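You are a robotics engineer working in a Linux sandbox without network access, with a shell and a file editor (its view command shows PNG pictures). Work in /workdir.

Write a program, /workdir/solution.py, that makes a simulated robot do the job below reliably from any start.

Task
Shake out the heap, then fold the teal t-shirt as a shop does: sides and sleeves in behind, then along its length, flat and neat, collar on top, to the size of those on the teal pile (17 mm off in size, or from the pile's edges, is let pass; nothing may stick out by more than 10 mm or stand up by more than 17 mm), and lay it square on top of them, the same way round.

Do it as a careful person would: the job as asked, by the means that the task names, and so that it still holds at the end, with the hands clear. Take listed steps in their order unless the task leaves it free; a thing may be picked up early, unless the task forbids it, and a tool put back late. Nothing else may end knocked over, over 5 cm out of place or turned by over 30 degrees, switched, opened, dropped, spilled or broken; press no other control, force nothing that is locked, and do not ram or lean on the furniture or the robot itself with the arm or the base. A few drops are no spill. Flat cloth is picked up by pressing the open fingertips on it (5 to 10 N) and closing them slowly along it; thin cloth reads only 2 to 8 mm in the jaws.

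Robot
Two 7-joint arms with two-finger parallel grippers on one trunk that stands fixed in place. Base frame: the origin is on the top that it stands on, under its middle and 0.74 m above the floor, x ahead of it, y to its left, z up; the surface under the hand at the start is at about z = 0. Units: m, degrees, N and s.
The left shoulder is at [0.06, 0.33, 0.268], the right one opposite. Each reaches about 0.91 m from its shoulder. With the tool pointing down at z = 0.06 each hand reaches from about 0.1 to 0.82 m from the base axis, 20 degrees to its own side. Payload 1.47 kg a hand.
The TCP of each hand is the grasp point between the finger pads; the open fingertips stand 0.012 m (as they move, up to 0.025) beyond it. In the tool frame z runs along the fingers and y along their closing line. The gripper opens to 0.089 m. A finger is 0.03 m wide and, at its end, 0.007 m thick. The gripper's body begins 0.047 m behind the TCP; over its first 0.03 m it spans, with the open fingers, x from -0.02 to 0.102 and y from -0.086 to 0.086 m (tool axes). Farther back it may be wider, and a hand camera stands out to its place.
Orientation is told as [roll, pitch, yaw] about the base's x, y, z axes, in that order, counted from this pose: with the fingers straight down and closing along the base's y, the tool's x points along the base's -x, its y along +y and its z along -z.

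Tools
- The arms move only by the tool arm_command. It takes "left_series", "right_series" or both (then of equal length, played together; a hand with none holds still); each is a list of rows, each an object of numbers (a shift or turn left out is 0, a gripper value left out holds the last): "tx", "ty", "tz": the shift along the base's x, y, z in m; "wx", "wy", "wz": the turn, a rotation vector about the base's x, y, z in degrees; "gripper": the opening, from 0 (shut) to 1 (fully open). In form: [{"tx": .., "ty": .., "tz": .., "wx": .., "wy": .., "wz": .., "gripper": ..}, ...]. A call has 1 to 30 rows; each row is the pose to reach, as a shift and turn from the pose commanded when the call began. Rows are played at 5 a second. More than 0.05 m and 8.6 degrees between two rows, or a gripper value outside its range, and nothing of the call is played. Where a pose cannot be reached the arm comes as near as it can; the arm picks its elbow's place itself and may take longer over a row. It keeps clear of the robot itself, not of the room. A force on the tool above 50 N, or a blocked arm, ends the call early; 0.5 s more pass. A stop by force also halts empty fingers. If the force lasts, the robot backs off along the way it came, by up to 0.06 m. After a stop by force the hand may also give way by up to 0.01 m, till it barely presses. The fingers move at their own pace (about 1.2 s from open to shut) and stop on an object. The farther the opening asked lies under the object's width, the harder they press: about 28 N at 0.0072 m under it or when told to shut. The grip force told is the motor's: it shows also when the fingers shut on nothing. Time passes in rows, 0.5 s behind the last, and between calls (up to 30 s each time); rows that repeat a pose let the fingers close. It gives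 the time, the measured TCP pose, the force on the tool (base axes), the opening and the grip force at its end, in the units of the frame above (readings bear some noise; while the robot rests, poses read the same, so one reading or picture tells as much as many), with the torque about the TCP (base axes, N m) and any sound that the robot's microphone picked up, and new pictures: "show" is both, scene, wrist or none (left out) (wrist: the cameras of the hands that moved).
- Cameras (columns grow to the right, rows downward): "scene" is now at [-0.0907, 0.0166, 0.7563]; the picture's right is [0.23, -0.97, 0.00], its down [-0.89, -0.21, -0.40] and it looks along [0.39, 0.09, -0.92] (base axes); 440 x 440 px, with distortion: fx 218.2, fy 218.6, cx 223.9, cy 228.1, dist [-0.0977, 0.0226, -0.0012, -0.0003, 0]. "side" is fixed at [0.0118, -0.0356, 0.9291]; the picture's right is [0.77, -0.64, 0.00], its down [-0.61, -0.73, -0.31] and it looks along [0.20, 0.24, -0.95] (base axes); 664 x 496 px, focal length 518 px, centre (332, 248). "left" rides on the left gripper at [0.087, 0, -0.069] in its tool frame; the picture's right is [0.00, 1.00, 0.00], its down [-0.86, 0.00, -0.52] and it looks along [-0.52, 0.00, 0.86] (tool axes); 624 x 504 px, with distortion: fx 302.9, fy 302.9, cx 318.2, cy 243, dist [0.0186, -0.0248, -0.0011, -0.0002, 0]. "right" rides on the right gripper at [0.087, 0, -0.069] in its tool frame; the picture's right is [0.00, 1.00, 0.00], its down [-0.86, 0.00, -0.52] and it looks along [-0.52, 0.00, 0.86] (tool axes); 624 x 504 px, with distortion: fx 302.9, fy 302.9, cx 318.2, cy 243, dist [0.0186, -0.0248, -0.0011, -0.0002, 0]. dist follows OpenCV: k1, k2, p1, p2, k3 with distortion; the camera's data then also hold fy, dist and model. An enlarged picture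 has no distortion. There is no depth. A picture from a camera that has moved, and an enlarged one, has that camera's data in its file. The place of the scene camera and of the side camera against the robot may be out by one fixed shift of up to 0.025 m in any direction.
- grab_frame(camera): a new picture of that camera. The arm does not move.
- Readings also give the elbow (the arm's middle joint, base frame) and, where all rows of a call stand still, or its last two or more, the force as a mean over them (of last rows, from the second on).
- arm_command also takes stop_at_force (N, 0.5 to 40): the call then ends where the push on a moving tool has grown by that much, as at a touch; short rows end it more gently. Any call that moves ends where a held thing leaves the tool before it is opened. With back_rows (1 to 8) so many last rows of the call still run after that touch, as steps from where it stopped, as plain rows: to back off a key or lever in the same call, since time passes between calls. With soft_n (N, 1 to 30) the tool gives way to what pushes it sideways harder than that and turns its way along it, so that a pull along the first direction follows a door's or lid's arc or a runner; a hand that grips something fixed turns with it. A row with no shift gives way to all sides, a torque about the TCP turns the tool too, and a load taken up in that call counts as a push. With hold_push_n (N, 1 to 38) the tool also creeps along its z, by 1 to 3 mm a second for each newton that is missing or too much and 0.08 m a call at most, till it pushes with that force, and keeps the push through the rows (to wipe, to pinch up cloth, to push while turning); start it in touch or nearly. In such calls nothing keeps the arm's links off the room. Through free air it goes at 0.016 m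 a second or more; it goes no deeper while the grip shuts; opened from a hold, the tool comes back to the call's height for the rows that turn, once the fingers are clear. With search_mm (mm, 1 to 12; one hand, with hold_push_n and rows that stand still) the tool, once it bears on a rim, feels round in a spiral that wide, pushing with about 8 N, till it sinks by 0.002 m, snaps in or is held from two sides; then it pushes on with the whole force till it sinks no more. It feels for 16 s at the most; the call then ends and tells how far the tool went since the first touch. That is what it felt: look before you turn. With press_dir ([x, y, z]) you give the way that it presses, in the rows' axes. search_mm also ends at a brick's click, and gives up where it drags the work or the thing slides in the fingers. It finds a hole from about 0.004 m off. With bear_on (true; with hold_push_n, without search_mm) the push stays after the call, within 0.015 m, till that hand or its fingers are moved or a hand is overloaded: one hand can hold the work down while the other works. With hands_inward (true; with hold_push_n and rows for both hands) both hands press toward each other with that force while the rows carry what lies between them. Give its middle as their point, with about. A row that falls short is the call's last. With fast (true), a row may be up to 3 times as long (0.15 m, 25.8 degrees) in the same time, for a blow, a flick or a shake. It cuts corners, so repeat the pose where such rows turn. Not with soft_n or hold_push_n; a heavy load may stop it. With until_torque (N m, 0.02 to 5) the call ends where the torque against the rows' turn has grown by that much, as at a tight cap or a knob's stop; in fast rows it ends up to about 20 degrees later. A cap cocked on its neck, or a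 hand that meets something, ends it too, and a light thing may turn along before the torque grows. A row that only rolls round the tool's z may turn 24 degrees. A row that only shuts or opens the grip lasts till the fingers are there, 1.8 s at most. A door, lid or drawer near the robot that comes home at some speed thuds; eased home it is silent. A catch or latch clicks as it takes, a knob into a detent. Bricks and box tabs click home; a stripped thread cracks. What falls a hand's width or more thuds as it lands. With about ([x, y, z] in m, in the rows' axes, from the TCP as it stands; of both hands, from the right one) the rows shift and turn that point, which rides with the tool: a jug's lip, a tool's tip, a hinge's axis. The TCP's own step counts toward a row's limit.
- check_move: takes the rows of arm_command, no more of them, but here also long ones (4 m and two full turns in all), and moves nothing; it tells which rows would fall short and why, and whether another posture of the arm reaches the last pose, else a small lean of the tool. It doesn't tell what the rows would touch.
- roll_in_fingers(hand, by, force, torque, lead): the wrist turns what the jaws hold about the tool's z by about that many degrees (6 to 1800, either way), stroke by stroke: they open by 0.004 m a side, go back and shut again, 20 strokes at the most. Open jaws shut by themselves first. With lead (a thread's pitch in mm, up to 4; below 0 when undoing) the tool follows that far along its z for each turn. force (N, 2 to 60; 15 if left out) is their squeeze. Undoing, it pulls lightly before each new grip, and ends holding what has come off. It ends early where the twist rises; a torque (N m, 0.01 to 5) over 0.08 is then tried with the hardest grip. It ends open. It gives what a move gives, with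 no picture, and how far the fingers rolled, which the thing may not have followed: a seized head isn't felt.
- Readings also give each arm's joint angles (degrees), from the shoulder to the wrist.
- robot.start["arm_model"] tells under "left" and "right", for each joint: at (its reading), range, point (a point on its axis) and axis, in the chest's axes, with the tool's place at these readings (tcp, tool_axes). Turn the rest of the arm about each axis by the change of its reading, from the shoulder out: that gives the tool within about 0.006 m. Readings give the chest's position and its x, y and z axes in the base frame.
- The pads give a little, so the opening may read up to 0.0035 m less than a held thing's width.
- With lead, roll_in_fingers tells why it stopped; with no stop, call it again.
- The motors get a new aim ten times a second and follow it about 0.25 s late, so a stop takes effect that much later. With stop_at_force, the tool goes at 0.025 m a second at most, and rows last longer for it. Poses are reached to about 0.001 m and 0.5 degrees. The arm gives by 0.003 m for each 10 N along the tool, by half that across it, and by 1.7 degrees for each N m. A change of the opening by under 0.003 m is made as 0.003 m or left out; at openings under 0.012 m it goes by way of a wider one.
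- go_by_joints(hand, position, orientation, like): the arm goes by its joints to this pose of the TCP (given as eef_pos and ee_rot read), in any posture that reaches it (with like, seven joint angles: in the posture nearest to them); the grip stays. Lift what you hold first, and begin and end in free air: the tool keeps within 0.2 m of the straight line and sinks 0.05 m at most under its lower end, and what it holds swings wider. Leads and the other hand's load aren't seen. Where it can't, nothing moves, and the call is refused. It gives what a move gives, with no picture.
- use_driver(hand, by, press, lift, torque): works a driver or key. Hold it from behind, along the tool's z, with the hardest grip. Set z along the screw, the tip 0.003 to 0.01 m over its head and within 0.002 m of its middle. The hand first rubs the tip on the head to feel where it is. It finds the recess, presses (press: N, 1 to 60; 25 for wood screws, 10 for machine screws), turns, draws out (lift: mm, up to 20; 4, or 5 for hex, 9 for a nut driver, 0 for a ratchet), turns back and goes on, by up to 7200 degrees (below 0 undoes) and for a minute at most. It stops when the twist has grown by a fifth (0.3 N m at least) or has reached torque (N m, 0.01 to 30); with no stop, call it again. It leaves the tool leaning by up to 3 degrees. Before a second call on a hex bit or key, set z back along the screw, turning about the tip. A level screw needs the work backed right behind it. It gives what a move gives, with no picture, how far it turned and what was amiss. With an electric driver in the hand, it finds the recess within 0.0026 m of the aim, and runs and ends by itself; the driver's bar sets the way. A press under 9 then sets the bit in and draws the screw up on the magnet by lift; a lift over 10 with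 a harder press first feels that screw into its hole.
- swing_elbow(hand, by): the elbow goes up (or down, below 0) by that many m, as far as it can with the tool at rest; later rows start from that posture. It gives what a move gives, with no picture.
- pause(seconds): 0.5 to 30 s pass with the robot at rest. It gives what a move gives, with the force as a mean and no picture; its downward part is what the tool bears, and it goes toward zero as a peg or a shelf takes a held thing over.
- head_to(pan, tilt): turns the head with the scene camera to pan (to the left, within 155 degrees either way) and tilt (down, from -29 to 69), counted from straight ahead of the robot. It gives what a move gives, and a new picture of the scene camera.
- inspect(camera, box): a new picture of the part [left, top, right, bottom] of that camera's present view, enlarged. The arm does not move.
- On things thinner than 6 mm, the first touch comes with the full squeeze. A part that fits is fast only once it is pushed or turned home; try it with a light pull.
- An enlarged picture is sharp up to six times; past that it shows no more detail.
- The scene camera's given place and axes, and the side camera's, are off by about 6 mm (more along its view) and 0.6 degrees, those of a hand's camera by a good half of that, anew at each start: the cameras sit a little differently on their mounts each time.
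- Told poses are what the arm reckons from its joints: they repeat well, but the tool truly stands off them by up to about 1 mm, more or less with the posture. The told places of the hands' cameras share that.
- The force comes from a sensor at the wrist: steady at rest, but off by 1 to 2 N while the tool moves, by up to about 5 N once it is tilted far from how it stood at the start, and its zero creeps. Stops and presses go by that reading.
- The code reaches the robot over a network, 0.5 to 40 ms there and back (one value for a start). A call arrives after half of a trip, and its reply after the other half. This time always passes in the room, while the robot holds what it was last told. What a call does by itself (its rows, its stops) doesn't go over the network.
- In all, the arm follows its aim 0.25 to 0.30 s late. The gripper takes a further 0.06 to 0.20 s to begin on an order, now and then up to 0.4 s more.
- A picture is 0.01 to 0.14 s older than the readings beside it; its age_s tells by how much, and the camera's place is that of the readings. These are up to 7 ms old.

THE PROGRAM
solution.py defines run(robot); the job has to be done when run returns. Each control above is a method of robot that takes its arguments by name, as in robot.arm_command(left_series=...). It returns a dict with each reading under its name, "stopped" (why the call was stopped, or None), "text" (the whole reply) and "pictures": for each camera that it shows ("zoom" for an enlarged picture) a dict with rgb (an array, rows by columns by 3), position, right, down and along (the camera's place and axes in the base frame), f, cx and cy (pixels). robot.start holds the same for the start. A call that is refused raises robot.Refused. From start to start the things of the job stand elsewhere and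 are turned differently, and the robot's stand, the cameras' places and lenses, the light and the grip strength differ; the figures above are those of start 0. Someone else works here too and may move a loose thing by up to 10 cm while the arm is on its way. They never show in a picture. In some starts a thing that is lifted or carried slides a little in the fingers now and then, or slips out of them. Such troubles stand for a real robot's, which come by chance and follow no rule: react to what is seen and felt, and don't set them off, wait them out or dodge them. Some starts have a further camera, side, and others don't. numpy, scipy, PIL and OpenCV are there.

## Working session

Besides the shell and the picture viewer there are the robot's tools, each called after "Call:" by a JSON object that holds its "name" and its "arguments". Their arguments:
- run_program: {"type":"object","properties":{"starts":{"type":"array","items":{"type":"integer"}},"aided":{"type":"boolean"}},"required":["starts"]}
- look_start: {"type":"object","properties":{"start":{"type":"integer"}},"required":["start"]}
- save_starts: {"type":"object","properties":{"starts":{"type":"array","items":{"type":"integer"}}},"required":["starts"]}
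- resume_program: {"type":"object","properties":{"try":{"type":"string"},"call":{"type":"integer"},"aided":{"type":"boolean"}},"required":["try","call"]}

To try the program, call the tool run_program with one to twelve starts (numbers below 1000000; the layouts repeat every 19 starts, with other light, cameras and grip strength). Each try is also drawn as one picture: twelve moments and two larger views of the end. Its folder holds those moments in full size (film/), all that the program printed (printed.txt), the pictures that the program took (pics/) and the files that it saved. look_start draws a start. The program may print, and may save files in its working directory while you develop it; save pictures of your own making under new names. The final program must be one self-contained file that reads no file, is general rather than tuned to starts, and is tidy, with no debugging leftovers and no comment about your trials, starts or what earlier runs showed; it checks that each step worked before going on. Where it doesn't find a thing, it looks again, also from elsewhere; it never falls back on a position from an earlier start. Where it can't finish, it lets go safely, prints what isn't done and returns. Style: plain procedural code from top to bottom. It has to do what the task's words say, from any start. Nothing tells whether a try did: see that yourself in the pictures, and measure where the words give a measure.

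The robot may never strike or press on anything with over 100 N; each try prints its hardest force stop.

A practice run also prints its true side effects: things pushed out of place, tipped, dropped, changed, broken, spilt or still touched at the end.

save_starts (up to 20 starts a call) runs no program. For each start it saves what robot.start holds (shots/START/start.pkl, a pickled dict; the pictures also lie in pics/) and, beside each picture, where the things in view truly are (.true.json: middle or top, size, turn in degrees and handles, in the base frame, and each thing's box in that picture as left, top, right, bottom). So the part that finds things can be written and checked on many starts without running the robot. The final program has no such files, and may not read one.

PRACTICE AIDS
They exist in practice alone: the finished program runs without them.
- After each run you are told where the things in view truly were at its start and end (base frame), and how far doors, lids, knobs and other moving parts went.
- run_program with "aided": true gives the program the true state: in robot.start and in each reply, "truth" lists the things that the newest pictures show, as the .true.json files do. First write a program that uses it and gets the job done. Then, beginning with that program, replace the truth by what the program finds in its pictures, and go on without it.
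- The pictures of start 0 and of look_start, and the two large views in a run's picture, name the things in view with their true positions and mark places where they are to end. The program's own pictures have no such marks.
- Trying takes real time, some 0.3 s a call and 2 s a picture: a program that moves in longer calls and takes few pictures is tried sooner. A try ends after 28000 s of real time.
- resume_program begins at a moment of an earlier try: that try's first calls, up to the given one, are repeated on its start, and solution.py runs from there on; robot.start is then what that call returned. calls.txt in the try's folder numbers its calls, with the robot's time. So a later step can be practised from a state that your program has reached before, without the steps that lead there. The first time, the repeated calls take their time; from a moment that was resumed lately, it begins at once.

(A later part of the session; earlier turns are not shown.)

```bash
cd /workdir && sed -n 1,420p src/d_job.py
```

```text
# ---------------------------------------------------------------- looking about
def picture(robot, camera):
    reply = robot.grab_frame(camera=camera)
    truth(reply)  #dbg
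    return reply['pictures'][camera]


def look_from_above(robot, points, height, hands=HANDS):
    h, V = viewpoint(points, height, hands)
    travel(robot, {h: V, OTHER[h]: resting(OTHER[h])} if len(hands) == 2 else {h: V}, FULL)
    return h, picture(robot, h)


def turn_head(robot, target):
    d = np.asarray(target) - S['head']
    reply = robot.head_to(pan=float(angle(d)), tilt=float(min(np.degrees(np.arctan2(-d[2], norm(d[:2]))), 66.0)))
    return take_reading(reply)['pictures']['scene']


def on_table(p):
    """How far places lie inside the table's edges."""
    return np.min([offset - p @ normal for normal, offset, _ in S['edges']] + [0.95 - norm(p - [0.06, 0.0])], 0)


def off_pile(p):
    """How far places lie outside the pile."""
    if not S.get('pile'):
        return np.ones(np.shape(p)[:-1])
    pile = S['pile']
    return np.maximum(np.abs((p - pile['centre']) @ pile['up']) - pile['length'] / 2,
                      np.abs((p - pile['centre']) @ left_of(pile['up'])) - pile['width'] / 2)


def off_clutter(p):
    """How far places lie from the other things on the table."""
    cells = np.clip(np.round((p - ROOM[0, 0]) / 0.01).astype(int), 0, len(ROOM) - 1)
    return S['clutter'][cells[..., 1], cells[..., 0]]


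def obstacles(p):
    """How far places lie from the table's edges, the robot and the other things."""
    gaps = [offset - p @ normal - (0.035 if wall else 0.0) for normal, offset, wall in S['edges']]
    gaps += [norm(p - base) - 0.085 for base in BASE.values()] + [norm(p - [0.02, 0.0]) - 0.11]
    return np.min(gaps + [off_clutter(p) - 0.02], 0)


def clearance(p):
    """How far places lie from all that the spread shirt has to keep off."""
    return np.minimum(obstacles(p), off_pile(p) - 0.02)


def teal_patches(pic, G, z):
    return patches(opened((sample(pic, tealness(pic), G, z) > 0.06) & (on_table(G) > -0.06) & (off_pile(G) > 0.012), 3), G)


def head_search(robot):
    """Rough place of the loose shirt, from the head."""
    travel(robot, {h: resting(h) for h in HANDS}, FULL)
    for a in (0, 50, -50):
        pic = turn_head(robot, np.r_[0.4 * unit(a), 0])
        found = patches((sample(pic, tealness(pic), ROOM, 0.02) > 0.06) & (on_table(ROOM) > -0.05) & (off_pile(ROOM) > 0.05), ROOM)
        if found:
            return widened(found[0], 0.04)
    raise Spoilt('the shirt is nowhere to be seen')


def widened(o, by):
    return o + by * normed(o - middle(o))


def see_shirt(robot, name='', z=0.003):
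    """A picture of the whole shirt from above, and its outline."""
    if S['seen'] is None:
        for attempt in range(4):
            _, pic = look_from_above(robot, S['shirt'], np.clip(0.3 + 0.45 * np.ptp(S['shirt'], axis=0).max(), 0.4, 0.53))
            G = grid(middle(S['shirt']), 0.45, 0.002)
            found = teal_patches(pic, G, z)
            if not found:
                S['shirt'] = head_search(robot)
                continue
            o = found[0]
            keep(name, pic, o, z)  #dbg
            cut = filled(o, G) & grown(sample(pic, past_fingers(pic), G, z) < 0.5, 3)
            S['shirt'], S['seen'] = np.vstack([o] + [ring(p, 0.06) for p in G[cut][::10]]), (pic, o)
            if not cut.any() or attempt > 1:
                break
    if S['seen'] is None:
        raise Spoilt('the shirt is nowhere to be seen')
    return S['seen']


def relief(robot, centre, low, high, name=''):
    """Two pictures from above a place, a grid over it and the heights there."""
    h, V = viewpoint(ring(centre, 0.16), low + 0.35, sway=0.035)
    aside = np.r_[0.035 * unit(V[3] + 90), 0, 0, 0, 0]
    if norm((V + aside - S['aim'][h])[:2]) > norm((V - aside - S['aim'][h])[:2]):
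        aside = -aside
    travel(robot, {h: V + aside, OTHER[h]: resting(OTHER[h])}, FULL)
    pics = [picture(robot, h)]
    glide(robot, {h: S['aim'][h] - 2 * aside}, {h: S['aim'][h] - 2 * aside})
    pics.append(picture(robot, h))
    G = grid(centre, 0.18, 0.001)
    H = heights(pics, G, low - 0.006, high)
    keep_relief(name, pics, G, H, low)  #dbg
    return pics, G, H


def pile_in(pic, near, top):
    """The pile's place, direction and size, if it shows in this picture."""
    G = grid(near, 0.4, 0.002)
    for o in patches(opened((sample(pic, tealness(pic), G, top - 0.01) > 0.06) & (on_table(G) > -0.06), 3), G, 0.025):
        pose = print_pose(pic, o, top)
        if pose and area(o) < 0.06 and area(o) > 0.85 * np.prod(cv2.minAreaRect(o.astype(np.float32))[1]):
            disc, up = pose
            up = up * np.sign(extent(o, disc, up, 0.05) - extent(o, disc, -up, 0.05))
            back, front = extent(o, disc, -up, 0.05), ((o - disc) @ up).max()
            width = sum(extent(o, disc, side * left_of(up), 0.05) for side in (1, -1))
            return dict(centre=disc + (front - back) / 2 * up, up=up, length=front + back + 0.005, width=width + 0.003, top=top, disc=disc)


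def note_clutter(view):
    """Adds the things that a view shows on the table, apart from the teal ones, to the map of distances from them."""
    table = view['seen'] & (on_table(ROOM) > 0.04)
    teal = np.any([filled(cv2.convexHull(o.astype(np.float32))[:, 0], ROOM) for o in patches(view['teal'], ROOM, 0.001)] + [view['teal']], 0)
    if (table & ~teal).sum() > 300:
        clutter = opened(table & ~teal & (view['warm'] > np.median(view['warm'][table & ~teal]) + 0.6), 4)
        S['clutter'] = np.minimum(S['clutter'], cv2.distanceTransform((~clutter).astype(np.uint8), cv2.DIST_L2, 5) * 0.01)
        log('clutter', clutter.sum(), *((ROOM[clutter].min(0), ROOM[clutter].max(0)) if clutter.any() else ())) if clutter.any() else 0  #dbg


def find_pile(robot, guesses, unseen=None):
    """Looks at the likely places, then at the parts of the table not yet seen, till the pile is found."""
    guesses, unseen = list(guesses), on_table(ROOM) > 0.08 if unseen is None else unseen
    for _ in range(6):
        target = guesses.pop(0) if guesses else ROOM[np.unravel_index(blur(unseen, 9).argmax(), unseen.shape)]
        _, pic = look_from_above(robot, ring(target, 0.16), 0.42)
        view = top_view(pic, past_fingers(pic) & past_robot(pic))
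        note_clutter(view)
        unseen = unseen & ~view['seen'] & (norm(ROOM - target) > 0.1)
        save('search', pic['rgb'][::2, ::2, ::-1])  #dbg
        pile = pile_in(pic, target, S['top'])
        if pile:
            log('pile', {k: np.round(v, 3).tolist() for k, v in pile.items()}, round(angle(pile['up']), 1))  #dbg
            return pile
        guesses += [middle(o) for o in patches(view['teal'] & (on_table(ROOM) > 0), ROOM, 0.008)
                    if min(norm(middle(o) - p) for p in [target] + guesses) > 0.05 and norm(middle(o) - middle(S['shirt'])) > 0.15]
    raise Spoilt('the pile is nowhere to be seen')


def survey(robot):
    """Finds the table's edges, the heap, the pile and the other things."""
    pics = robot.start['pictures']
    S['head'] = np.array(pics['scene']['position'])
    heads = [pics['scene']] + [turn_head(robot, np.r_[0.3 * unit(a), 0]) for a in (65, -40)]
    heads = [top_view(pic, past_robot(pic)) for pic in heads]
    hands = [top_view(pics[h], past_robot(pics[h]) & past_fingers(pics[h])) for h in HANDS]
    S['edges'] = table_edges(heads, hands, np.array([0.25, 0.1]))
    inside = on_table(ROOM) > 0
    teal = patches(heads[0]['teal'] & inside, ROOM, 0.0015) or patches(np.any([v['teal'] for v in heads + hands], 0) & inside, ROOM, 0.0015)
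    if not teal:
        raise Spoilt('no teal cloth is to be seen')
    prints = [np.sum(filled(o, ROOM) & ~heads[0]['teal']) > 25 for o in teal]
    loose = int(np.argmin(prints))
    S['shirt'] = ring(middle(teal[loose]), 0.16)
    seen = np.any([v['seen'] for v in heads + hands], 0)
    S['clutter'] = np.ones(ROOM.shape[:2])
    for view in heads:
        note_clutter(view)
    log('shirt', [np.round(middle(o), 2) for o in teal], prints)  #dbg
    for h in HANDS[::-1]:
        jump(robot, h, resting(h))
    S['top'] = 0.04
    unseen = (on_table(ROOM) > 0.08) & ~seen & (np.min([norm(ROOM - p) for p in (*BASE.values(), [0, 0])], 0) > 0.14)
    pile = find_pile(robot, [middle(o) for k, o in enumerate(teal) if k != loose and area(o) > 0.015], unseen)
    pics, G, H = relief(robot, pile['centre'], 0.0, 0.09, 'pile')
    S['top'] = float(np.median(H[norm(G - pile['centre']) < 0.07]))
    S['pile'] = pile_in(pics[0], pile['centre'], S['top']) or pile
    log('pile', {k: np.round(v, 3).tolist() for k, v in S['pile'].items()}, round(angle(S['pile']['up']), 1))  #dbg


# ---------------------------------------------------------------- shaking out
BODY_WIDTH, BODY_LENGTH, SHOULDER_LENGTH = 0.32, 0.43, 0.406       # the last is taken 0.09 m beside the middle
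FOOTPRINT = np.array([(s, side * t) for side in (1, -1) for s, t in ((-0.22, 0.0), (-0.22, 0.08), (-0.22, 0.16), (-0.15, 0.16), (-0.08, 0.16), (0.0, 0.165),
                                                                     (0.07, 0.2), (0.125, 0.2), (0.17, 0.13), (0.215, 0.05), (0.1, 0.06), (-0.08, 0.06))])
HIGH = 0.37
# Places along the spread shirt and heights of the hands as they lay it by its sleeves, and by its hem.
BY_SLEEVES = ((-0.1, 0.355), (-0.2, 0.35), (-0.18, 0.30), (-0.075, 0.18), (0.045, 0.04), (0.11, 0.006))
BY_HEM = ((-0.17, 0.08), (-0.05, 0.3), (0.08, 0.45), (0.23, 0.445), (0.19, 0.40), (0.06, 0.25), (-0.1, 0.06), (-0.2, 0.006))


def footprint(centre, e):
    return centre + FOOTPRINT[:, :1] * e + FOOTPRINT[:, 1:] * left_of(e)


def working_room(centre, e):
    """How much room (below 0) the hands lack to lay the shirt out at this place and make its folds there."""
    d = left_of(e)
    def room(folds, spins):
        ways = [arc((centre + s0 * e + t0 * d, centre + s1 * e + t1 * d, along, 0.01), 3, 0.5, 0, 0) for s0, t0, s1, t1, along in folds]
        return max(share_out(ways, 12, spins)[0], -0.03)
    needed = [room([(-0.24, t, 0.17, t, d) for t in (0.072, -0.072)], NO_SPINS) + 0.004]
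    needed += [room([(0.1, side * 0.2, 0.1, -side * 0.01, e), (-0.2, side * 0.155, -0.2, side * 0.04, e)], CORNER_SPINS) for side in (1, -1)]
    for half, stroke in ((0.235, BY_SLEEVES[1::2]), (0.145, BY_HEM[3::2])):
        needed += [min(slack(h, V), norm(V[:2] - BASE[h]) - 0.14) for s, z in stroke for h, V in holding([(centre + s * e, z)], S['sign'] * e, half)[0].items()]
    log('   place', np.round(centre, 2), round(angle(e)), np.round(needed, 3)) if P.get('v') else 0  #dbg
    return min(min(needed) - 0.016, 0)


def work_place():
    """Middle and direction for the spread shirt. It is turned over on its way to the pile, so its collar points against the pile's."""
    S['sign'] = -1 if S['pile']['up'][0] > 0 else 1
    C = ROOM[(on_table(ROOM) > 0.15) & (ROOM[..., 0] > 0.25)]
    options = []
    for a in np.arange(-40.0, 41.0, 10.0):
        e, across = S['sign'] * unit(a), unit(a + 90)
        reach = np.array([norm(C + s * e + side * 0.07 * across - BASE[h]) for s in (-0.21, 0.2) for h, side in zip(HANDS, (1, -1))])
        sides = np.max([np.min([np.maximum(norm(C + 0.1 * e + 0.2 * side * across - BASE[h]), norm(C - 0.2 * e + 0.15 * side * across - BASE[OTHER[h]]))
                                for h in HANDS], 0) for side in (1, -1)], 0)
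        clear = clearance(footprint(C[:, None], e)).min(1)
        score = (np.minimum(clear, 0.015) + 0.2 * np.minimum(reach.min(0) - 0.28, 0) - 0.15 * np.maximum(np.maximum(reach.max(0), sides), 0.74)
                 - 2e-4 * abs(a) - 3e-4 * max(abs(wrap(angle(-e) - angle(S['pile']['up']))) - 35, 0))
        for _ in range(4):
            k = np.argmax(score + 0.01 * clear - 0.02 * reach.max(0))
            options.append((score[k], C[k], e))
            score[norm(C - C[k]) < 0.016] = -1
    best = None
    for bound, centre, e in sorted(options, key=lambda option: -option[0])[:14]:
        if best is None or bound > best[0] + 0.002:
            score = bound + working_room(centre, e)
            best = (score, centre, e) if best is None or score > best[0] else best
    log('work place', np.round(best[1], 3), round(angle(best[2])), round(best[0], 3))  #dbg
    return best[1:]


def shaking_place():
    """Where the shirt is held up: over the work place, and turned so that the head sees one of its faces."""
    centre, e = S['place']
    view = angle(centre - S['head'][:2])
    return centre, unit(np.clip(angle(S['sign'] * e), view - 25, view + 25))


def end_of(o, tip, toward):
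    """A place to pinch at a tip of the cloth, and the way inward from it."""
    q = o[norm(o - tip) < 0.035].mean(0)
    inward = normed(toward - q)
    return q + 0.006 * inward, inward


SPINS = (0.0, 30.0, -30.0, 60.0, -60.0)
CORNER_SPINS = (0.0,), (0.0, 25.0, -25.0, 50.0, -50.0)


def end_stance(q, inward):
    return np.array([[q[0], q[1], 0.002, angle(inward), 0, 0]])


def reach_ends(ends, orders=(HANDS, HANDS[::-1])):
    """The room and the stances for taking two ends of the cloth at once and lifting them."""
    options = []
    for order in orders:
        room, ways = share_out([end_stance(*end) for end in ends], spins=(SPINS, SPINS), orders=[order])
        grips = {h: V[0] for h, V in ways.items()}
        options.append((min(room, room_along(lifting(grips)[0]) + 0.012) if room > 0 else room, grips))
    return max(options, key=lambda option: option[0])


def pinch_ends(robot, ends, orders=(HANDS, HANDS[::-1]), least=0.012):
    """Takes two ends of the cloth at once, if there is room for that."""
    room, grips = reach_ends(ends, orders)
    log('both ends: room', round(room, 3), {h: np.round(V, 2).tolist() for h, V in grips.items()})  #dbg
    if room > least:
        pinch(robot, grips, {h: inward for h, (_, inward) in zip(grips, ends)}, 0.03, push=6.0)
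    return room > least


def draw_out(robot, ends):
    """Takes one end with one hand and draws the cloth out in a line, then takes the end that trails with the other."""
    centre, ahead = shaking_place()
    options = []
    for (h, side), (end, other) in itertools.product(zip(HANDS, (1, -1)), (ends, ends[::-1])):
        V, room, _ = (best[0] for best in postures(h, end_stance(*end), 1, SPINS))
        u = unit(angle(end[0] - other[0]) + np.arange(-40.0, 41.0, 5.0))
        goals, tails = other[0] + 0.5 * u, other[0] + 0.18 * u
        rooms = np.min([clearance(other[0] + k * u) + 0.08 - 0.2 * k for k in (0.25, 0.4, 0.5)]
                       + [0.72 - norm(tails - BASE[OTHER[h]]), 0.65 - norm(goals - BASE[h]), norm(goals - BASE[h]) - 0.3, 0.1 * side * u[:, 1]], 0)
        k = np.argmax(np.minimum(rooms, 0.04) + 0.03 * u @ u[8])
        options.append((min(room, rooms[k]), h, V[0], end[1], [(goals[k], 0.06)]))
        across = side * left_of(ahead)
        options.append((min(room, 0.01) - 1e-3 * norm(end[0] - BASE[h]), h, V[0], end[1],
                        [(end[0], 0.3), (centre - 0.15 * across, 0.38), (centre - 0.02 * across, 0.25), (centre + 0.24 * across, 0.06)]))
    room, h, V, inward, way = max(options, key=lambda option: option[0])
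    goal, second = way[-1][0], OTHER[h]
    log('draw', h, np.round(goal, 3), round(room, 3), len(way))  #dbg
    if room < 0:
        raise Spoilt('the shirt is out of reach')
    travel(robot, {h: raised(V, HOVER), second: resting(second)}, 0.03)
    pinch(robot, {h: V}, {h: inward}, 0.03, push=5.5)
    cam = V[3] if len(way) == 1 else np.clip(V[3], -60, 60)
    glide(robot, {h: raised(V, 0.035) - np.r_[0.03 * inward, 0, 0, 0, 0]}, *[{h: W} for W in free_way(h, through([np.r_[p, z] for p, z in way], 0.09), cam)])
    behind = goal + (0.3 if len(way) == 1 else 0.4) * normed((V[:2] if len(way) == 1 else way[-2][0]) - goal)
    _, pic = look_from_above(robot, ring(behind, 0.17), 0.42, [second])
    found = teal_patches(pic, grid(behind, 0.4, 0.002), 0.003)
    if not found or opening(h) < 0.001:
        raise Halt('the shirt slipped from the hand')
    o = found[0]
    keep('dragged', pic, o, 0.003)  #dbg
    q, inward = end_of(o, o[norm(o - goal).argmax()], goal)
    V, rooms, costs = postures(second, end_stance(q, inward), 25, SPINS)
    rooms = np.minimum(rooms, apart(limbs(second, V[:, 0])[0], limbs(h, S['aim'][h])[0]))
    if rooms.max() < 0.005:
        raise Halt('the trailing end is out of reach')
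    pinch(robot, {second: V[np.argmax(rooms - costs), 0]}, {second: inward}, 0.03, push=5.5)


def take_heap(robot):
    """Takes the two ends of the cloth that lie farthest apart."""
    _, o = see_shirt(robot, 'heap')
    spans = norm(o[:, None] - o[None])
    ends = [end_of(o, o[k], middle(o)) for k in np.unravel_index(spans.argmax(), spans.shape)]
    if not pinch_ends(robot, ends):
        draw_out(robot, ends)


def holding(marks, ahead, half, cams=(None, None), spacing=0.04):
    """Legs for both hands, side by side, through marks (place, height)."""
    points = through([np.r_[p, z] for p, z in marks], spacing)
    ways = [free_way(h, points + np.r_[side * half * left_of(ahead), 0], cam) for h, side, cam in zip(HANDS, (1, -1), cams)]
    return [dict(zip(HANDS, pair)) for pair in zip(*ways)]


def lifting(grips):
    """Legs that bring both hands from their grips to holding the shirt up, their half distance and their cameras' directions there."""
    centre, ahead = shaking_place()
    turn = wrap(angle(left_of(ahead)) - angle(grips['left'] - grips['right']))
    cams = []
    for h, side in zip(HANDS, (1, -1)):
        az = angle(centre + side * 0.2 * left_of(ahead) - BASE[h])
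        cams.append(az + np.clip(grips[h][3] + turn - az, -100, 100))
    half = np.clip(norm(grips['left'][:2] - grips['right'][:2]) / 2, 0.12, 0.19)
    return [{h: raised(grips[h], 0.05) for h in HANDS}] + holding([(centre, 0.25), (centre, HIGH)], ahead, half, cams, 0.2), half, cams


def lettering(rgb, G):
    """How plainly pale lettering shows under the disc, in an upright view of the hanging shirt (G: sideways, downward)."""
    r, g, b = blur(rgb, 0.8).transpose(2, 0, 1)
    found = patches(opened(tealness(dict(rgb=rgb)) > 0.025, 5), G)
    if not found:
        return 0.0
    o = found[0]
    top = np.mean([o[np.argmin(o[:, 1] + 3 * np.abs(o[:, 0] - t)), 1] for t in (-0.1, 0.1)])
    inside = filled(cv2.convexHull(o.astype(np.float32))[:, 0], G) & (np.abs(G[..., 0]) < 0.1) & (np.abs(G[..., 1] - top - 0.08) < 0.075)
    disc = opened(inside & (r > 1.4 * b) & (r > 1.3 * np.median(r[inside])), 7)
    x, bottom = (np.median(G[disc][:, 0]), G[disc][:, 1].max()) if disc.any() else (0.0, top + 0.02)
    bright, pale = (cv2.morphologyEx(image, cv2.MORPH_TOPHAT, np.ones((17, 1), np.uint8)) for image in (np.log(r + 5), 3 * r / (g + 5)))
    band = (np.abs(G[..., 1] - bottom - 0.024) < 0.022) & (np.abs(G[..., 0] - x) < 0.05) & ~grown(disc, 7)
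    return np.median((np.minimum(bright, pale) * band).max(0)[band.any(0)])


def front_shows(robot):
    """Whether the front of the held shirt faces the head."""
    centre, ahead = shaking_place()
    G = grid([0.0, 0.1], 0.2, 0.002)
    places = np.dstack([centre + G[..., :1] * left_of(ahead), HIGH - G[..., 1]])
    pic = turn_head(robot, np.r_[centre, HIGH - 0.15])
    uv = np.clip(project(pic, places).reshape(-1, 2), 0, np.array(pic['rgb'].shape[1::-1]) - 1)
    pic = robot.inspect(camera='scene', box=[int(a) for a in np.r_[uv.min(0), uv.max(0)]])['pictures']['zoom']
    rgb = sample(pic, pic['rgb'], places[..., :2], places[..., 2])
    save('hang', rgb[..., ::-1])  #dbg
    log('lettering', round(lettering(rgb, G), 2))  #dbg
    return lettering(rgb, G) > 0.27


def hold_up(robot):
    """Lifts the shirt by the two ends held, stretches it and shakes it. Returns the hands' half distance and their cameras' directions."""
    centre, ahead = shaking_place()
    legs, half, cams = lifting(S['aim'])
    glide(robot, *legs)
    slackened = force('right') - force('left')
    pull = 0.0
    while half < 0.29 and pull < 1.6:
        half += 0.02 if pull < 0.5 else 0.01
        glide(robot, *holding([(centre, HIGH)], ahead, half, cams))
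        pull = (force('right') - force('left') - slackened)[:2] @ left_of(ahead) / 2
    log('stretch', round(half, 3), round(pull, 1))  #dbg
    if pull < 1.0:
        raise Halt('the shirt is not held by both hands')
    half -= 0.006
    top = holding([(centre, HIGH)], ahead, half, cams)[0]
    low = {h: V + np.r_[0.02 * ahead, -0.07, 0, 0, 0] for h, V in top.items()}
    glide(robot, low, top, low, top, step=0.14, turn=24, fast=True)
    return half, cams


def setting_down(line, u, order, half):
    """Legs that turn the held shirt till its ends lie on a line, the first hand's farther along u, and set them down."""
    centre, ahead = shaking_place()
    side = 1 if order == HANDS else -1
    turn = wrap(angle(side * u) - angle(left_of(ahead)))
    legs = [dict(S['aim'])]
    for k, z, apart_by in ((0.25, 0.33, 0.18), (0.6, 0.25, 0.18), (0.9, 0.16, half), (1.0, 0.05, half), (1.0, 0.01, half)):
        cams = [S['aim'][h][3] + k * (wrap(angle(line + (1 if h == order[0] else -1) * half * u - BASE[h])) - S['aim'][h][3]) for h in HANDS]
        legs += holding([(centre + k * (line - centre), z)], unit(angle(ahead) + k * turn), apart_by, cams)
    return legs


def change_hands(robot):
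    """Sets the sleeves down, one beyond the other, and takes each with the other hand. This turns the shirt round."""
    centre, _ = shaking_place()
    options = []
    for shift, swing, half in itertools.product(grid([0, 0], 0.06, 0.06).reshape(-1, 2), (0, -12, 12), (0.2, 0.17)):
        line = centre + shift
        u = unit(angle(line - [0.06, 0.0]) + swing)
        clear = clearance(line + np.outer([-half, 0, half], u)).min()
        reach = max(norm(line + half * u - base) for base in BASE.values())
        options.append((min(clear - 0.04, 0) - 0.2 * max(reach, 0.72) - 0.05 * abs(line[1]) + 0.2 * half - 2e-4 * abs(swing), line, u, half))
    best = None
    for bound, line, u, half in sorted(options, key=lambda option: -option[0])[:10]:
        for order in (HANDS, HANDS[::-1]):
```

```bash
cd /workdir && sed -n 420,840p src/d_job.py
```

```text
        for order in (HANDS, HANDS[::-1]):
            if best is None or bound + 0.016 > best[0]:
                legs = setting_down(line, u, order, half)
                room = room_along(legs)
                if best is None or bound + room > best[0]:
                    room = min(room, reach_ends([(line + half * u, -u), (line - half * u, u)], [order[::-1]])[0], 0.016)
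                    best = (bound + room, legs, u, order, room) if best is None or bound + room > best[0] else best
    _, legs, u, order, room = best
    log('change hands: room', round(room, 3), order, {h: np.round(V, 2).tolist() for h, V in legs[-1].items()}, S['last']['time'])  #dbg
    glide(robot, *legs[1:])
    tips = [S['aim'][h][:2] for h in order]
    past_slips(robot, dict(S['aim'], gap=0.025, rows=3), {h: raised(V, 0.06) for h, V in S['aim'].items()})
    S['shirt'], S['seen'] = np.vstack([ring(p, r) for p, r in zip(tips + [np.mean(tips, 0)], (0.04, 0.04, 0.17))]), None
    _, o = see_shirt(robot, 'turned')
    ends = [end_of(o, o[np.argmax(o @ (side * u) - norm(o - tip))], middle(o)) for tip, side in zip(tips, (1, -1))]
    if not pinch_ends(robot, ends, [order[::-1]], 0.0):
        raise Spoilt('the sleeves are out of reach')


def spread(robot):
    """Holds the shirt up by its sleeves, shakes it and lays it face down."""
    take_heap(robot)
    for attempt in range(3):
        half, cams = hold_up(robot)
        if front_shows(robot) == (S['sign'] < 0) or attempt == 2:
            break
        change_hands(robot)
    centre, e = S['place']
    cams = [cam + wrap(angle(S['sign'] * e) - angle(shaking_place()[1])) for cam in cams]
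    glide(robot, *holding([(centre + s * e, height) for s, height in BY_SLEEVES], S['sign'] * e, half, cams), step=0.049)
    tell('laid')  #dbg
    grip(robot, HANDS, 0.03)
    S['shirt'], S['seen'], S['e'] = footprint(centre + 0.04 * e, e) + np.outer(FOOTPRINT[:, 1] * (FOOTPRINT[:, 0] > 0) * 0.2, left_of(e)), None, e


def lay_by_hem(robot):
    """Lifts the shirt by the corners of its hem, so that the collar falls open, and lays it out."""
    pic, o = see_shirt(robot, 'first')
    sign = S['sign']
    across = sign * left_of(S['e'])
    corners = [o[(o @ (side * 0.8 * across - S['e'])).argmax()] for side in (1, -1)]
    across = normed(corners[0] - corners[1])
    inward = -sign * left_of(across)
    log('hem', round(norm(corners[0] - corners[1]), 3), np.round(corners, 3).tolist(), 'area', round(area(o), 4))  #dbg
    if abs(norm(corners[0] - corners[1]) - BODY_WIDTH) > 0.05:
        raise Spoilt('the hem does not lie open')
    spots = [corner + P['hem_in'] * inward - side * 0.02 * across for corner, side in zip(corners, (1, -1))]
    room, ways = share_out([np.array([[*q, 0.002, angle(across), 0, 0]]) for q in spots], orders=[HANDS], spins=[(0.0, 15.0, -15.0)] * 2)
    log('hem room', round(room, 3), {h: np.round(V[0], 3).tolist() for h, V in ways.items()})  #dbg
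    if room < 0:
        raise Spoilt('the hem is out of reach')
    pinch(robot, {h: V[0] for h, V in ways.items()}, {h: inward for h in HANDS}, 0.026, push=5.5)
    centre, e = S['place']
    half = norm(spots[0] - spots[1]) / 2
    cams = [S['aim'][h][3] + wrap(angle(e) - angle(inward)) for h in HANDS]
    glide(robot, {h: raised(V, 0.03) for h, V in S['aim'].items()},
          *holding([(centre + s * e, z) for s, z in BY_HEM], sign * e, half + P['taut'], cams, P['speed']), step=0.049)
    tell('laid')  #dbg
    clear = {h: V - np.r_[0.015 * e, 0, 0, 0, 0] for h, V in S['aim'].items()}
    glide(robot, dict(S['aim'], gap=0.02, rows=3), dict(clear, rows=2), {h: raised(V, 0.05) for h, V in clear.items()})
    S['shirt'], S['seen'], S['e'] = footprint(centre, e), None, e


# ---------------------------------------------------------------- folding
def arc(fold, count, rise, scoop, tip):
    """Stances that take an edge over. The fingers lean toward the way they go at first, and trail at the end."""
    p, q, along, z = fold
    k = np.linspace(0, 1, count)[:, None]
    u, r = normed(q - p), norm(q - p) / 2
    return np.c_[p + u * r * (1 - np.cos(np.pi * k)), 0.001 + (z - 0.001) * k + rise * r * np.sin(np.pi * k),
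                 np.full(count, angle(along)), u * (scoop - (scoop + tip) * k)]


def turn_over(robot, folds, gap=0.03, push=7.0, rise=0.45, scoop=0.0, tip=0.0, wipe=0.025, spins=NO_SPINS):
    """Takes one or two edges over, each (from, to, the edge's direction, height to let go at). Tells whether there was room."""
    ways = [arc(fold, 5, rise, scoop, tip) for fold in folds]
    room, ways = share_out([np.vstack([V, V[-1] + np.r_[wipe * normed(V[-1, :2] - V[0, :2]), 0, 0, 0, 0]]) for V in ways], spins=spins)
    log('turn over: room', round(room, 3), {h: (np.round(V[0], 3).tolist(), np.round(V[-1], 3).tolist()) for h, V in ways.items()})  #dbg
    if room < 0.002 * len(folds):
        return False
    onward = {h: normed(q - p) for h, (p, q, _, _) in zip(ways, folds)}
    pinch(robot, {h: V[0] for h, V in ways.items()}, onward, gap, push)
    count = int(max(norm(q - p) for p, q, _, _ in folds) / 0.02) + 4
    rows = {h: np.c_[arc(fold, count, rise, 0, 0)[:, :3], np.linspace(V[0, 3:], V[-1, 3:], count)] for fold, (h, V) in zip(folds, ways.items())}
    legs = [{h: V[i] for h, V in rows.items()} for i in range(1, count)]
    past_slips(robot, *legs)
    tell('over', list(ways))  #dbg
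    end = {h: raised(V[-1], 0.01 * np.sin(np.radians(tip))) for h, V in rows.items()}
    wiped = {h: V + np.r_[wipe * onward[h], 0, 0, 0, 0] for h, V in end.items()}
    glide(robot, dict(end, gap=0.02, rows=3), dict(wiped, rows=2), {h: raised(V, 0.05) for h, V in wiped.items()})
    return True


def fold_side(robot, o, m, e, out, line):
    """Folds all that lies farther out than a line along the body onto the back."""
    def over(s, t, z, onward=0.0):
        crease = line + P['side_c'] - P['taper'] * (s < 0.1)
        return m + s * e + t * out, m + (s + onward) * e + (2 * crease - t) * out, e, z
    for attempt in range(4):
        s, t = (o - m) @ e, (o - m) @ out
        log('side', round(line, 3), np.round([extent(o, m + k * e, out) - line for k in (0.02, 0.07, 0.13, 0.2, 0.26, 0.32, 0.36)], 3), round(t.max() - line, 3))  #dbg
        if t.max() < line + 0.035:
            return o
        k = np.argmax(t - 0.3 * np.abs(s - 0.32) * (attempt == 0))
        near = norm(o - o[k]) < 0.02
        sleeve = s[near].mean(), t[near].mean() - P['side_in']
        corner = 0.02 - extent(o, m + (t[s < 0.05].max() - 0.025) * out, -e)
        both = [over(*sleeve, 0.012), over(corner, extent(o, m + corner * e, out) - 0.006, 0.008)]
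        if attempt or P['one'] or not turn_over(robot, both, spins=CORNER_SPINS, **P['side']):
            if not turn_over(robot, [over(*sleeve, 0.012, P['slant'] * 2 * (sleeve[1] - line) * (attempt == 0))], **P['side']):
                raise Spoilt('a side is out of reach')
        _, o = see_shirt(robot, 'side', z=0.004)
    raise Spoilt('a side stays out')


def fold_sides(robot):
    pic, o = see_shirt(robot, 'open')
    m, e, width = body_frame(o, S['e'])
    d = left_of(e)
    lengths = [extent(o, m + side * 0.09 * d, e) for side in (1, -1)]
    sleeves = [((o - m) @ (side * d)).max() for side in (1, -1)]
    log('open', round(angle(e)), np.round(m, 3), 'width', round(width, 3), 'lengths', np.round(lengths, 3), round(((o - m) @ e).max(), 3), 'sleeves', np.round(sleeves, 3), 'area', round(area(o), 4))  #dbg
    if abs(width - BODY_WIDTH) > 0.025 or min(lengths) < SHOULDER_LENGTH - 0.05:
        raise Spoilt('the shirt does not lie open')
    if sum(map(area, printed(pic, o, 0.003))) > 0.002:
        raise Spoilt('the shirt lies face up')
    target = P['width']
    o = fold_side(robot, o, m, e, d, target / 2)
    folded = np.mean([extent(o, m + s * e, d) for s in (0.12, 0.17, 0.22, 0.3, 0.35)])
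    o = fold_side(robot, o, m, e, -d, target - np.clip(folded, target / 2 - 0.015, target / 2 + 0.015))
    if P['pat_strip']:
        pat(robot, np.array([m + s * e + t * d for s, k in ((0.25, 1), (0.3, -1), (0.35, 1)) for t in (-0.04 * k, 0.04 * k)]), 0.004, angle(e))
    S['e'] = e


def fold_length(robot):
    _, o = see_shirt(robot, 'strip', z=0.004)
    e = unit(straightest(o, angle(S['e']), 15, both=False))
    d = left_of(e)
    c = middle(o)
    c = c + np.mean([extent(o, c + s * e, d) - extent(o, c + s * e, -d) for s in (-0.15, -0.05, 0.05, 0.14)]) / 2 * d
    widths = [extent(o, c + s * e, d) + extent(o, c + s * e, -d) for s in (-0.17, -0.08, 0.0, 0.08, 0.15)]
    top = ((o - c) @ e).max()
    log('strip widths', np.round(widths, 3), 'length', round(top + extent(o, c, -e, 0.07), 3))  #dbg
    if np.abs(np.array(widths) - S['pile']['width']).max() > 0.06 or top + extent(o, c, -e, 0.07) < BODY_LENGTH - 0.06:
        raise Spoilt('the sides are not folded in evenly')
    line = top - P['length']
    def over(t):
        s = 0.004 - extent(o, c + t * d, -e, 0.015)
        return c + s * e + t * d, c + (2 * line - s - P['len_c']) * e + t * d, d, 0.016
    hem = c - (extent(o, c, -e, 0.07) - 0.025) * e
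    corners = [over(side * (extent(o, hem, side * d) - P['len_in'])) for side in (1, -1)]
    if not turn_over(robot, corners, **P['len']):
        raise Spoilt('the hem is out of reach')
    S['shirt'], S['e'] = widened(o[(o - c) @ e > line], 0.02), e
    flatten(robot, middle(S['shirt']), angle(e), 0.0, 0.005, 'packet', P['rounds'])


# ---------------------------------------------------------------- onto the pile
def packet(o, e):
    """Middle of the fold, direction to the collar, length and width of the folded shirt."""
    e = unit(straightest(o, angle(e), 25))
    d, c = left_of(e), middle(o)
    c = c - (extent(o, c, -e, 0.06) - 0.04) * e
    sides = extent(o, c, d, 0.025), extent(o, c, -d, 0.025)
    fold = c - 0.04 * e + (sides[0] - sides[1]) / 2 * d
    return fold, e, ((o - fold) @ e).max(), np.ptp(o @ d)


# Share of the way to the pile and height as the folded shirt is lifted; way along the pile and height as it is laid; both in its own lengths.
LIFT = np.array([(0, 0), (0, 0.2), (0.02, 0.6), (0.12, 0.95), (0.33, 1.22), (0.66, 1.3)])
LAY = np.array([(1.0, 1.15), (1, 1), (0.8, 0.8), (0.62, 0.6), (0.45, 0.42), (0.3, 0.27), (0.15, 0.12), (0, 0), (-0.11, 0.01)])


def carrying_way(fold, e, length, centre, up, rough=False):
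    """The room and both hands' stances for lifting the folded shirt by its fold and laying it, collar first, on a pile."""
    start = np.r_[fold + P['c_in'] * e, 0.001, angle(e), 0, 0]
    end = np.r_[centre - (length / 2 - P['bite']) * up, S['pile']['top'] + P['c_z'], angle(e) + wrap(angle(-up) - angle(e)), 0, 0]
    options = []
    for tip in (0, 15, 30) if up[0] < 0 else (0,):
        lay = end + np.c_[LAY[:, :1] * (length - 0.01) * up, LAY[:, 1] * (length - 0.015), np.zeros(len(LAY)),
                          np.maximum(tip, np.clip(1.15 - 1.3 * LAY[:, :1], 0, 1) * P['tip']) * up]
        lift = start + LIFT[:, :1] * (lay[0] - start)
        lift[:, 2] = start[2] + LIFT[:, 1] * length
        way = np.vstack([lift, lay])[[0, 3, 6, 10, 14] if rough else slice(None)]
        half = P['c_half'] + P['c_taut'] * (way[:, 2:3] > 0.01)
        ways = [way + np.c_[side * S['sign'] * half * unit(way[:, 3] + 90), np.tile([0, 90.0, 0, 0], (len(way), 1))] for side in (1, -1)]
        room, ways = share_out(ways, keep=12 if rough else 30, orders=[HANDS], leans=STEADY_LEAN if rough else SLOW_LEAN)
        options.append((room - 1e-4 * tip, room, ways))
    return max(options, key=lambda option: option[0])[1:]


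def slide(centre, heading, goal, turn, count):
    """Places and headings of a thing that slides on an arc to a goal while it turns evenly."""
    f = np.linspace(0, 1, count)
    turn = np.asarray(turn, float)[..., None] + 1e-3
    chord = (goal - centre) @ [1, 1j]
    way = (np.exp(1j * np.radians(turn) * f) - 1) / (np.exp(1j * np.radians(turn)) - 1) * chord[..., None]
    return centre + np.stack([way.real, way.imag], -1), heading + turn * f


RIM = np.array([(a, b) for a in (-0.5, -0.25, 0, 0.25, 0.5) for b in (-0.5, -0.25, 0, 0.25, 0.5) if 0.5 in (abs(a), abs(b))])


def sliding_room(centres, headings, shirt):
    """The least room that the pile has on ways over the table, beside the folded shirt's middle."""
    up = unit(headings)[..., None, :]
    rim = centres[..., None, :] + RIM[:, :1] * S['pile']['length'] * up + RIM[:, 1:] * S['pile']['width'] * left_of(up)
    return np.minimum(obstacles(rim) + 0.02, norm(rim - shirt) - 0.15).min(-1)


# Where the open fingers push the pile, along and across it: astride a corner, or on an edge.
# With the shirt on top they keep off the corners of its thick end.
SIDES = ((1, 0), (-1, 0), (0, 1), (0, -1), (1, 1), (1, -1), (-1, 1), (-1, -1))
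LADEN_SIDES = SIDES[:6]


def steering(side, start, goal, turn):
    """For pushes at one side: their direction and the fingers' place on the pile, and how far (degrees) they are from slipping."""
    (centre, heading), corner = start, all(side)
    n = -normed(np.array(side, float))
    spot = np.array(side) * [S['pile']['length'] / 2, S['pile']['width'] / 2] + corner * FULL / 2 * n
    course = unit(angle(goal - centre) - heading - turn / 2)
    skew = np.abs(wrap(angle(course) - angle(n)))
    lever = dot(left_of(spot + corner * FULL / 2 * n), course) - 0.0064 * np.radians(turn) / (norm(goal - centre) + 1e-6)
    margin = np.minimum((35 if corner else 20) - skew, 500 * ((0.03 if corner else 0.06) - np.abs(lever)))
    return n, spot + np.clip(lever, -0.035, 0.035)[..., None] * left_of(n) * (not corner), margin


def pushing_way(sides, start, goal, turn):
    """The room, the hand and its stances for pushing the pile to a goal by its lowest shirt, with the fingertips just off the table."""
    centres, headings = slide(*start, goal, turn, 9)
    options = [(-1.0, -1.0, None, None)]
    for side in sides:
        n, spot, margin = steering(side, start, goal, turn)
        u = unit(headings + angle(n))
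        for h, lean, cam in itertools.product(HANDS, (10.0, 6.0), (180.0, 0.0)) if margin > -6 else ():
            c, s = unit(lean)
            tips = centres + spot[0] * unit(headings) + spot[1] * unit(headings + 90) - (0.03 * c - 0.0125 * s) * u
            V = np.c_[tips, np.full(len(u), 0.003 - 0.0125 * c), headings, lean * u]
            V[:, 3] += stance(h, tips[0], 0, angle(u[0]) + cam)[3] - headings[0]
            V = np.vstack([V[0] - np.r_[0.035 * u[0], 0, 0, 0, 0], V])
            room = min(slack(h, with_hover(V)).min(), off_clutter(V[:, :2]).min() - 0.04, 0.002 * margin + 0.007)
            options.append((min(room, ENOUGH) + 3e-4 * min(margin, 15) + 2e-4 * lean + 2e-5 * cam, room, h, V))
    return max(options, key=lambda option: option[0])[1:]


def pile_pose():
    return S['pile']['centre'], angle(S['pile']['up'])


def free_slides(around, shirt):
    """Places near a spot, and turns, to which the pile can slide without meeting anything."""
    places = grid(around, 0.4, 0.02).reshape(-1, 2)
    places = places[(on_table(places) > 0.1) & (np.min([norm(places - base) for base in BASE.values()], 0) < 0.6)]
    turns = np.arange(-70.0, 71.0, 10.0)
    places, turns = np.repeat(places, len(turns), 0), np.tile(turns, len(places))
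    rooms = sliding_room(*slide(*pile_pose(), places, turns, 7), shirt)
    free = rooms.min(1) > np.minimum(np.minimum(rooms[:, 0], rooms[:, -1]) - 0.003, 0.015)
    return places[free], turns[free], rooms[free, -1]


def landing(fold, e, length):
    """The nearest place, and the turn, at which both hands can lay the shirt on the pile, and from which it can be pushed back."""
    start = centre, heading = pile_pose()
    best = carrying_way(fold, e, length, centre, unit(heading))[0] + 0.012, centre, 0.0
    if best[0] > 0.016:
        return best[1:]
    places, turns, rooms = free_slides(centre, fold + length / 2 * e)
    reach = np.array([norm(places + k * length / 2 * unit(heading + turns) - base) for k in (1, -1) for base in BASE.values()])
    back = np.max([steering(side, (places, heading + turns), centre, -turns)[2] for side in LADEN_SIDES], 0)
    fit = (rooms > 0.015) & (reach.max(0) < 0.82) & (reach.min(0) > 0.17) & (back > 0)
    efforts = 0.06 * norm(places - centre) + 1e-4 * np.abs(turns) - 3e-4 * np.minimum(back, 8)
    for k in np.flatnonzero(fit)[np.argsort(efforts[fit])]:
        if 0.02 - efforts[k] < best[0]:
            break
        room = pushing_way(SIDES, start, places[k], turns[k])[0]
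        if room > 0.002:
            room = min(room, pushing_way(LADEN_SIDES, (places[k], heading + turns[k]), centre, -turns[k])[0])
            score = min(carrying_way(fold, e, length, places[k], unit(heading + turns[k]), True)[0], room + 0.008, 0.02) - efforts[k]
            best = max(best, (score, places[k], turns[k]), key=lambda option: option[0])
    return best[1:]


def push_pile(robot, sides, goal, turn):
    """Pushes the pile toward a goal with the open fingers, easing off where it resists, and looks where it has come to lie."""
    room, h, way = pushing_way(sides, pile_pose(), goal, turn)
    log('push', h, round(room, 3), np.round(goal, 3), round(turn), np.round(way[1], 3).tolist(), S['last']['time'])  #dbg
    S.setdefault('home', pile_pose())
    travel(robot, {h: raised(way[0], 0.11), OTHER[h]: resting(OTHER[h])}, FULL)
    glide(robot, {h: raised(way[0], 0.05)})
    for _ in range(4):
        try:
            past_slips(robot, *[{h: V, 'step': 0.02} for V in way], stop_at_force=10.0)
            break
        except Halt:
            if S['aim'][h][2] > way[0, 2] + 0.005:
                break
            way = raised(way[min(norm(way[:, :2] - S['aim'][h][:2]).argmin() + 1, len(way) - 1):], 0.0005)
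            glide(robot, {h: S['aim'][h] - np.r_[0.005 * normed(way[0, 4:]), 0, 0, 0, 0]})
    clear = S['aim'][h] - np.r_[0.015 * normed(way[-1, 4:]), 0, 0, 0, 0]
    ahead = S['aim'][h][:2] + 0.13 * normed(S['aim'][h][4:])
    past_slips(robot, {h: clear}, {h: raised(clear, 0.11)})
    S['pile'] = find_pile(robot, [ahead])


def fetch_pile(robot):
    """Brings the pile within reach of both hands, if it is not."""
    _, o = see_shirt(robot, 'packet', z=0.012)
    fold, e, length, width = packet(o, S['e'])
    log('packet', round(length, 3), round(width, 3), 'fill', round(area(o) / length / width, 3), round(angle(e), 1))  #dbg
    if abs(length - S['pile']['length']) > 0.05 or abs(width - S['pile']['width']) > 0.06:
        raise Spoilt('the folded shirt is not of the pile\'s size')
    S['pile'], S['packet'] = find_pile(robot, [S['pile']['centre']]), (fold, e, length)
    for _ in range(4):
        goal, turn = landing(fold, e, length)
        if norm(goal - S['pile']['centre']) == 0 and turn == 0:
            return
        push_pile(robot, SIDES, goal, turn)


def carry(robot):
    """Lifts the folded shirt by its fold and lays it on the pile, collar first, which turns it face up."""
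    fold, e, length = S['packet']
    room, ways = carrying_way(fold, e, length, S['pile']['centre'], S['pile']['up'])
    log('carry', round(room, 3), {h: (np.round(V[0], 3).tolist(), np.round(V[-1], 3).tolist()) for h, V in ways.items()})  #dbg
    legs = [dict(zip(ways, pair)) for pair in zip(*ways.values())]
    pinch(robot, legs[0], {h: e for h in HANDS}, P['cgap'], push=P['cpush'], least=0.003)
    glide(robot, *legs[1:-len(LAY)], step=0.035, turn=7.0)
    past_slips(robot, *legs[-len(LAY):-1], step=0.03)
    tell('down')  #dbg
    past_slips(robot, dict(legs[-2], gap=0.03, rows=4), dict(legs[-1], rows=3), {h: raised(V, HOVER) for h, V in legs[-1].items()})


def put_back(robot):
    """Pushes the pile back to where it lay."""
    for _ in range(4):
        (home, home_heading), (centre, heading) = S.get('home', pile_pose()), pile_pose()
        def astray(places, headings):
            return np.hypot(norm(places - home), 0.0015 * wrap(headings - home_heading))
        log('astray', round(astray(centre, heading), 3), np.round(centre - home, 3), round(wrap(heading - home_heading)))  #dbg
        if astray(centre, heading) < 0.028:
            return
        places, turns, rooms = free_slides(home, [9.0, 9.0])
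        margins = np.max([steering(side, pile_pose(), places, turns)[2] for side in LADEN_SIDES], 0)
        misses = astray(places, heading + turns) - 0.0015 * np.minimum(margins, 8)
        fit = (margins > -2) & (rooms > min(sliding_room(home, home_heading, [9.0, 9.0]) - 0.01, 0.01))
        for k in np.flatnonzero(fit)[np.argsort(misses[fit])][:300]:
            if pushing_way(LADEN_SIDES, pile_pose(), places[k], turns[k])[0] > 0.002:
                push_pile(robot, LADEN_SIDES, places[k], turns[k])
                break
    raise Halt('the pile is not back in its place')


def pat(robot, points, z, along):
    """Presses the cloth down at these places."""
    options = []
    for h in HANDS:
        best = [[x[0] for x in postures(h, np.array([[p[0], p[1], z, along, 0, 0]]), 1, (0.0,), STEADY_LEAN)] for p in points.mean(0, keepdims=True)]
        V = np.tile(best[0][0][0], (len(points), 1))
        V[:, :2] = points
        options.append((min(slack(h, V).min(), ENOUGH) - best[0][2], h, V))
    _, h, spots = max(options, key=lambda option: option[0])
    legs = []
    for V in spots:
        legs += [{h: raised(V, 0.06)}, {h: raised(V, 0.02)}, {h: V, 'rows': 2}, {h: raised(V, 0.06)}]
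    travel(robot, {h: raised(legs[0][h], 0.02)}, P['pat_gap'])
    S['seen'] = None
    past_slips(robot, *legs[1:])


def flatten(robot, centre, along, floor, z, name, rounds):
    """Pats down what stands up of the folded shirt."""
    for attempt in range(rounds + 1):
        pics, G, H = relief(robot, centre, floor, floor + 0.07, name)
        found = patches(sample(pics[0], tealness(pics[0]), G, floor + 0.015) > 0.06, G)
        H = blur(H, 5) * ~grown(~filled(found[0], G), 25)
        spots = []
        while H.max() > floor + P['flat'] and len(spots) < 9:
            spots.append(G[np.unravel_index(H.argmax(), H.shape)])
            H[norm(G - spots[-1]) < 0.04] = 0
        if not spots or attempt == rounds:
            return
        pat(robot, np.array(spots), z, along)


def neaten(robot):
    pile = S['pile']
    flatten(robot, pile['centre'], angle(pile['up']), pile['top'], pile['top'] + P['pat_z'], 'piled', 2)
    S['top'] += 0.027


def work(robot):
    S.update(aim={}, model=robot.start['arm_model'], chest=robot.start['chest position'], edges=[], seen=None, drift=dict.fromkeys(HANDS, 0.0))
    take_reading(robot.start, HANDS)
    survey(robot)
    S['place'] = work_place()
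    steps = [spread, lay_by_hem, fold_sides, fold_length, fetch_pile, carry, neaten, put_back]
    k = failures = 0
    while k < len(steps) and failures < P['tries']:
        try:
            log('==', steps[k].__name__, S['last']['time'])  #dbg
            steps[k](robot)
            k += 1
        except (Halt, Spoilt) as why:
            log('!!', type(why).__name__, str(why)[:80])  #dbg
            failures += 1
            S['seen'] = None
            if isinstance(why, Halt):
                let_go(robot)
            else:
                k = 0
    if k == len(steps): relief(robot, S['pile']['centre'], 0.04, 0.11, 'patted')  #dbg
    travel(robot, {h: resting(h) for h in HANDS}, FULL)
```

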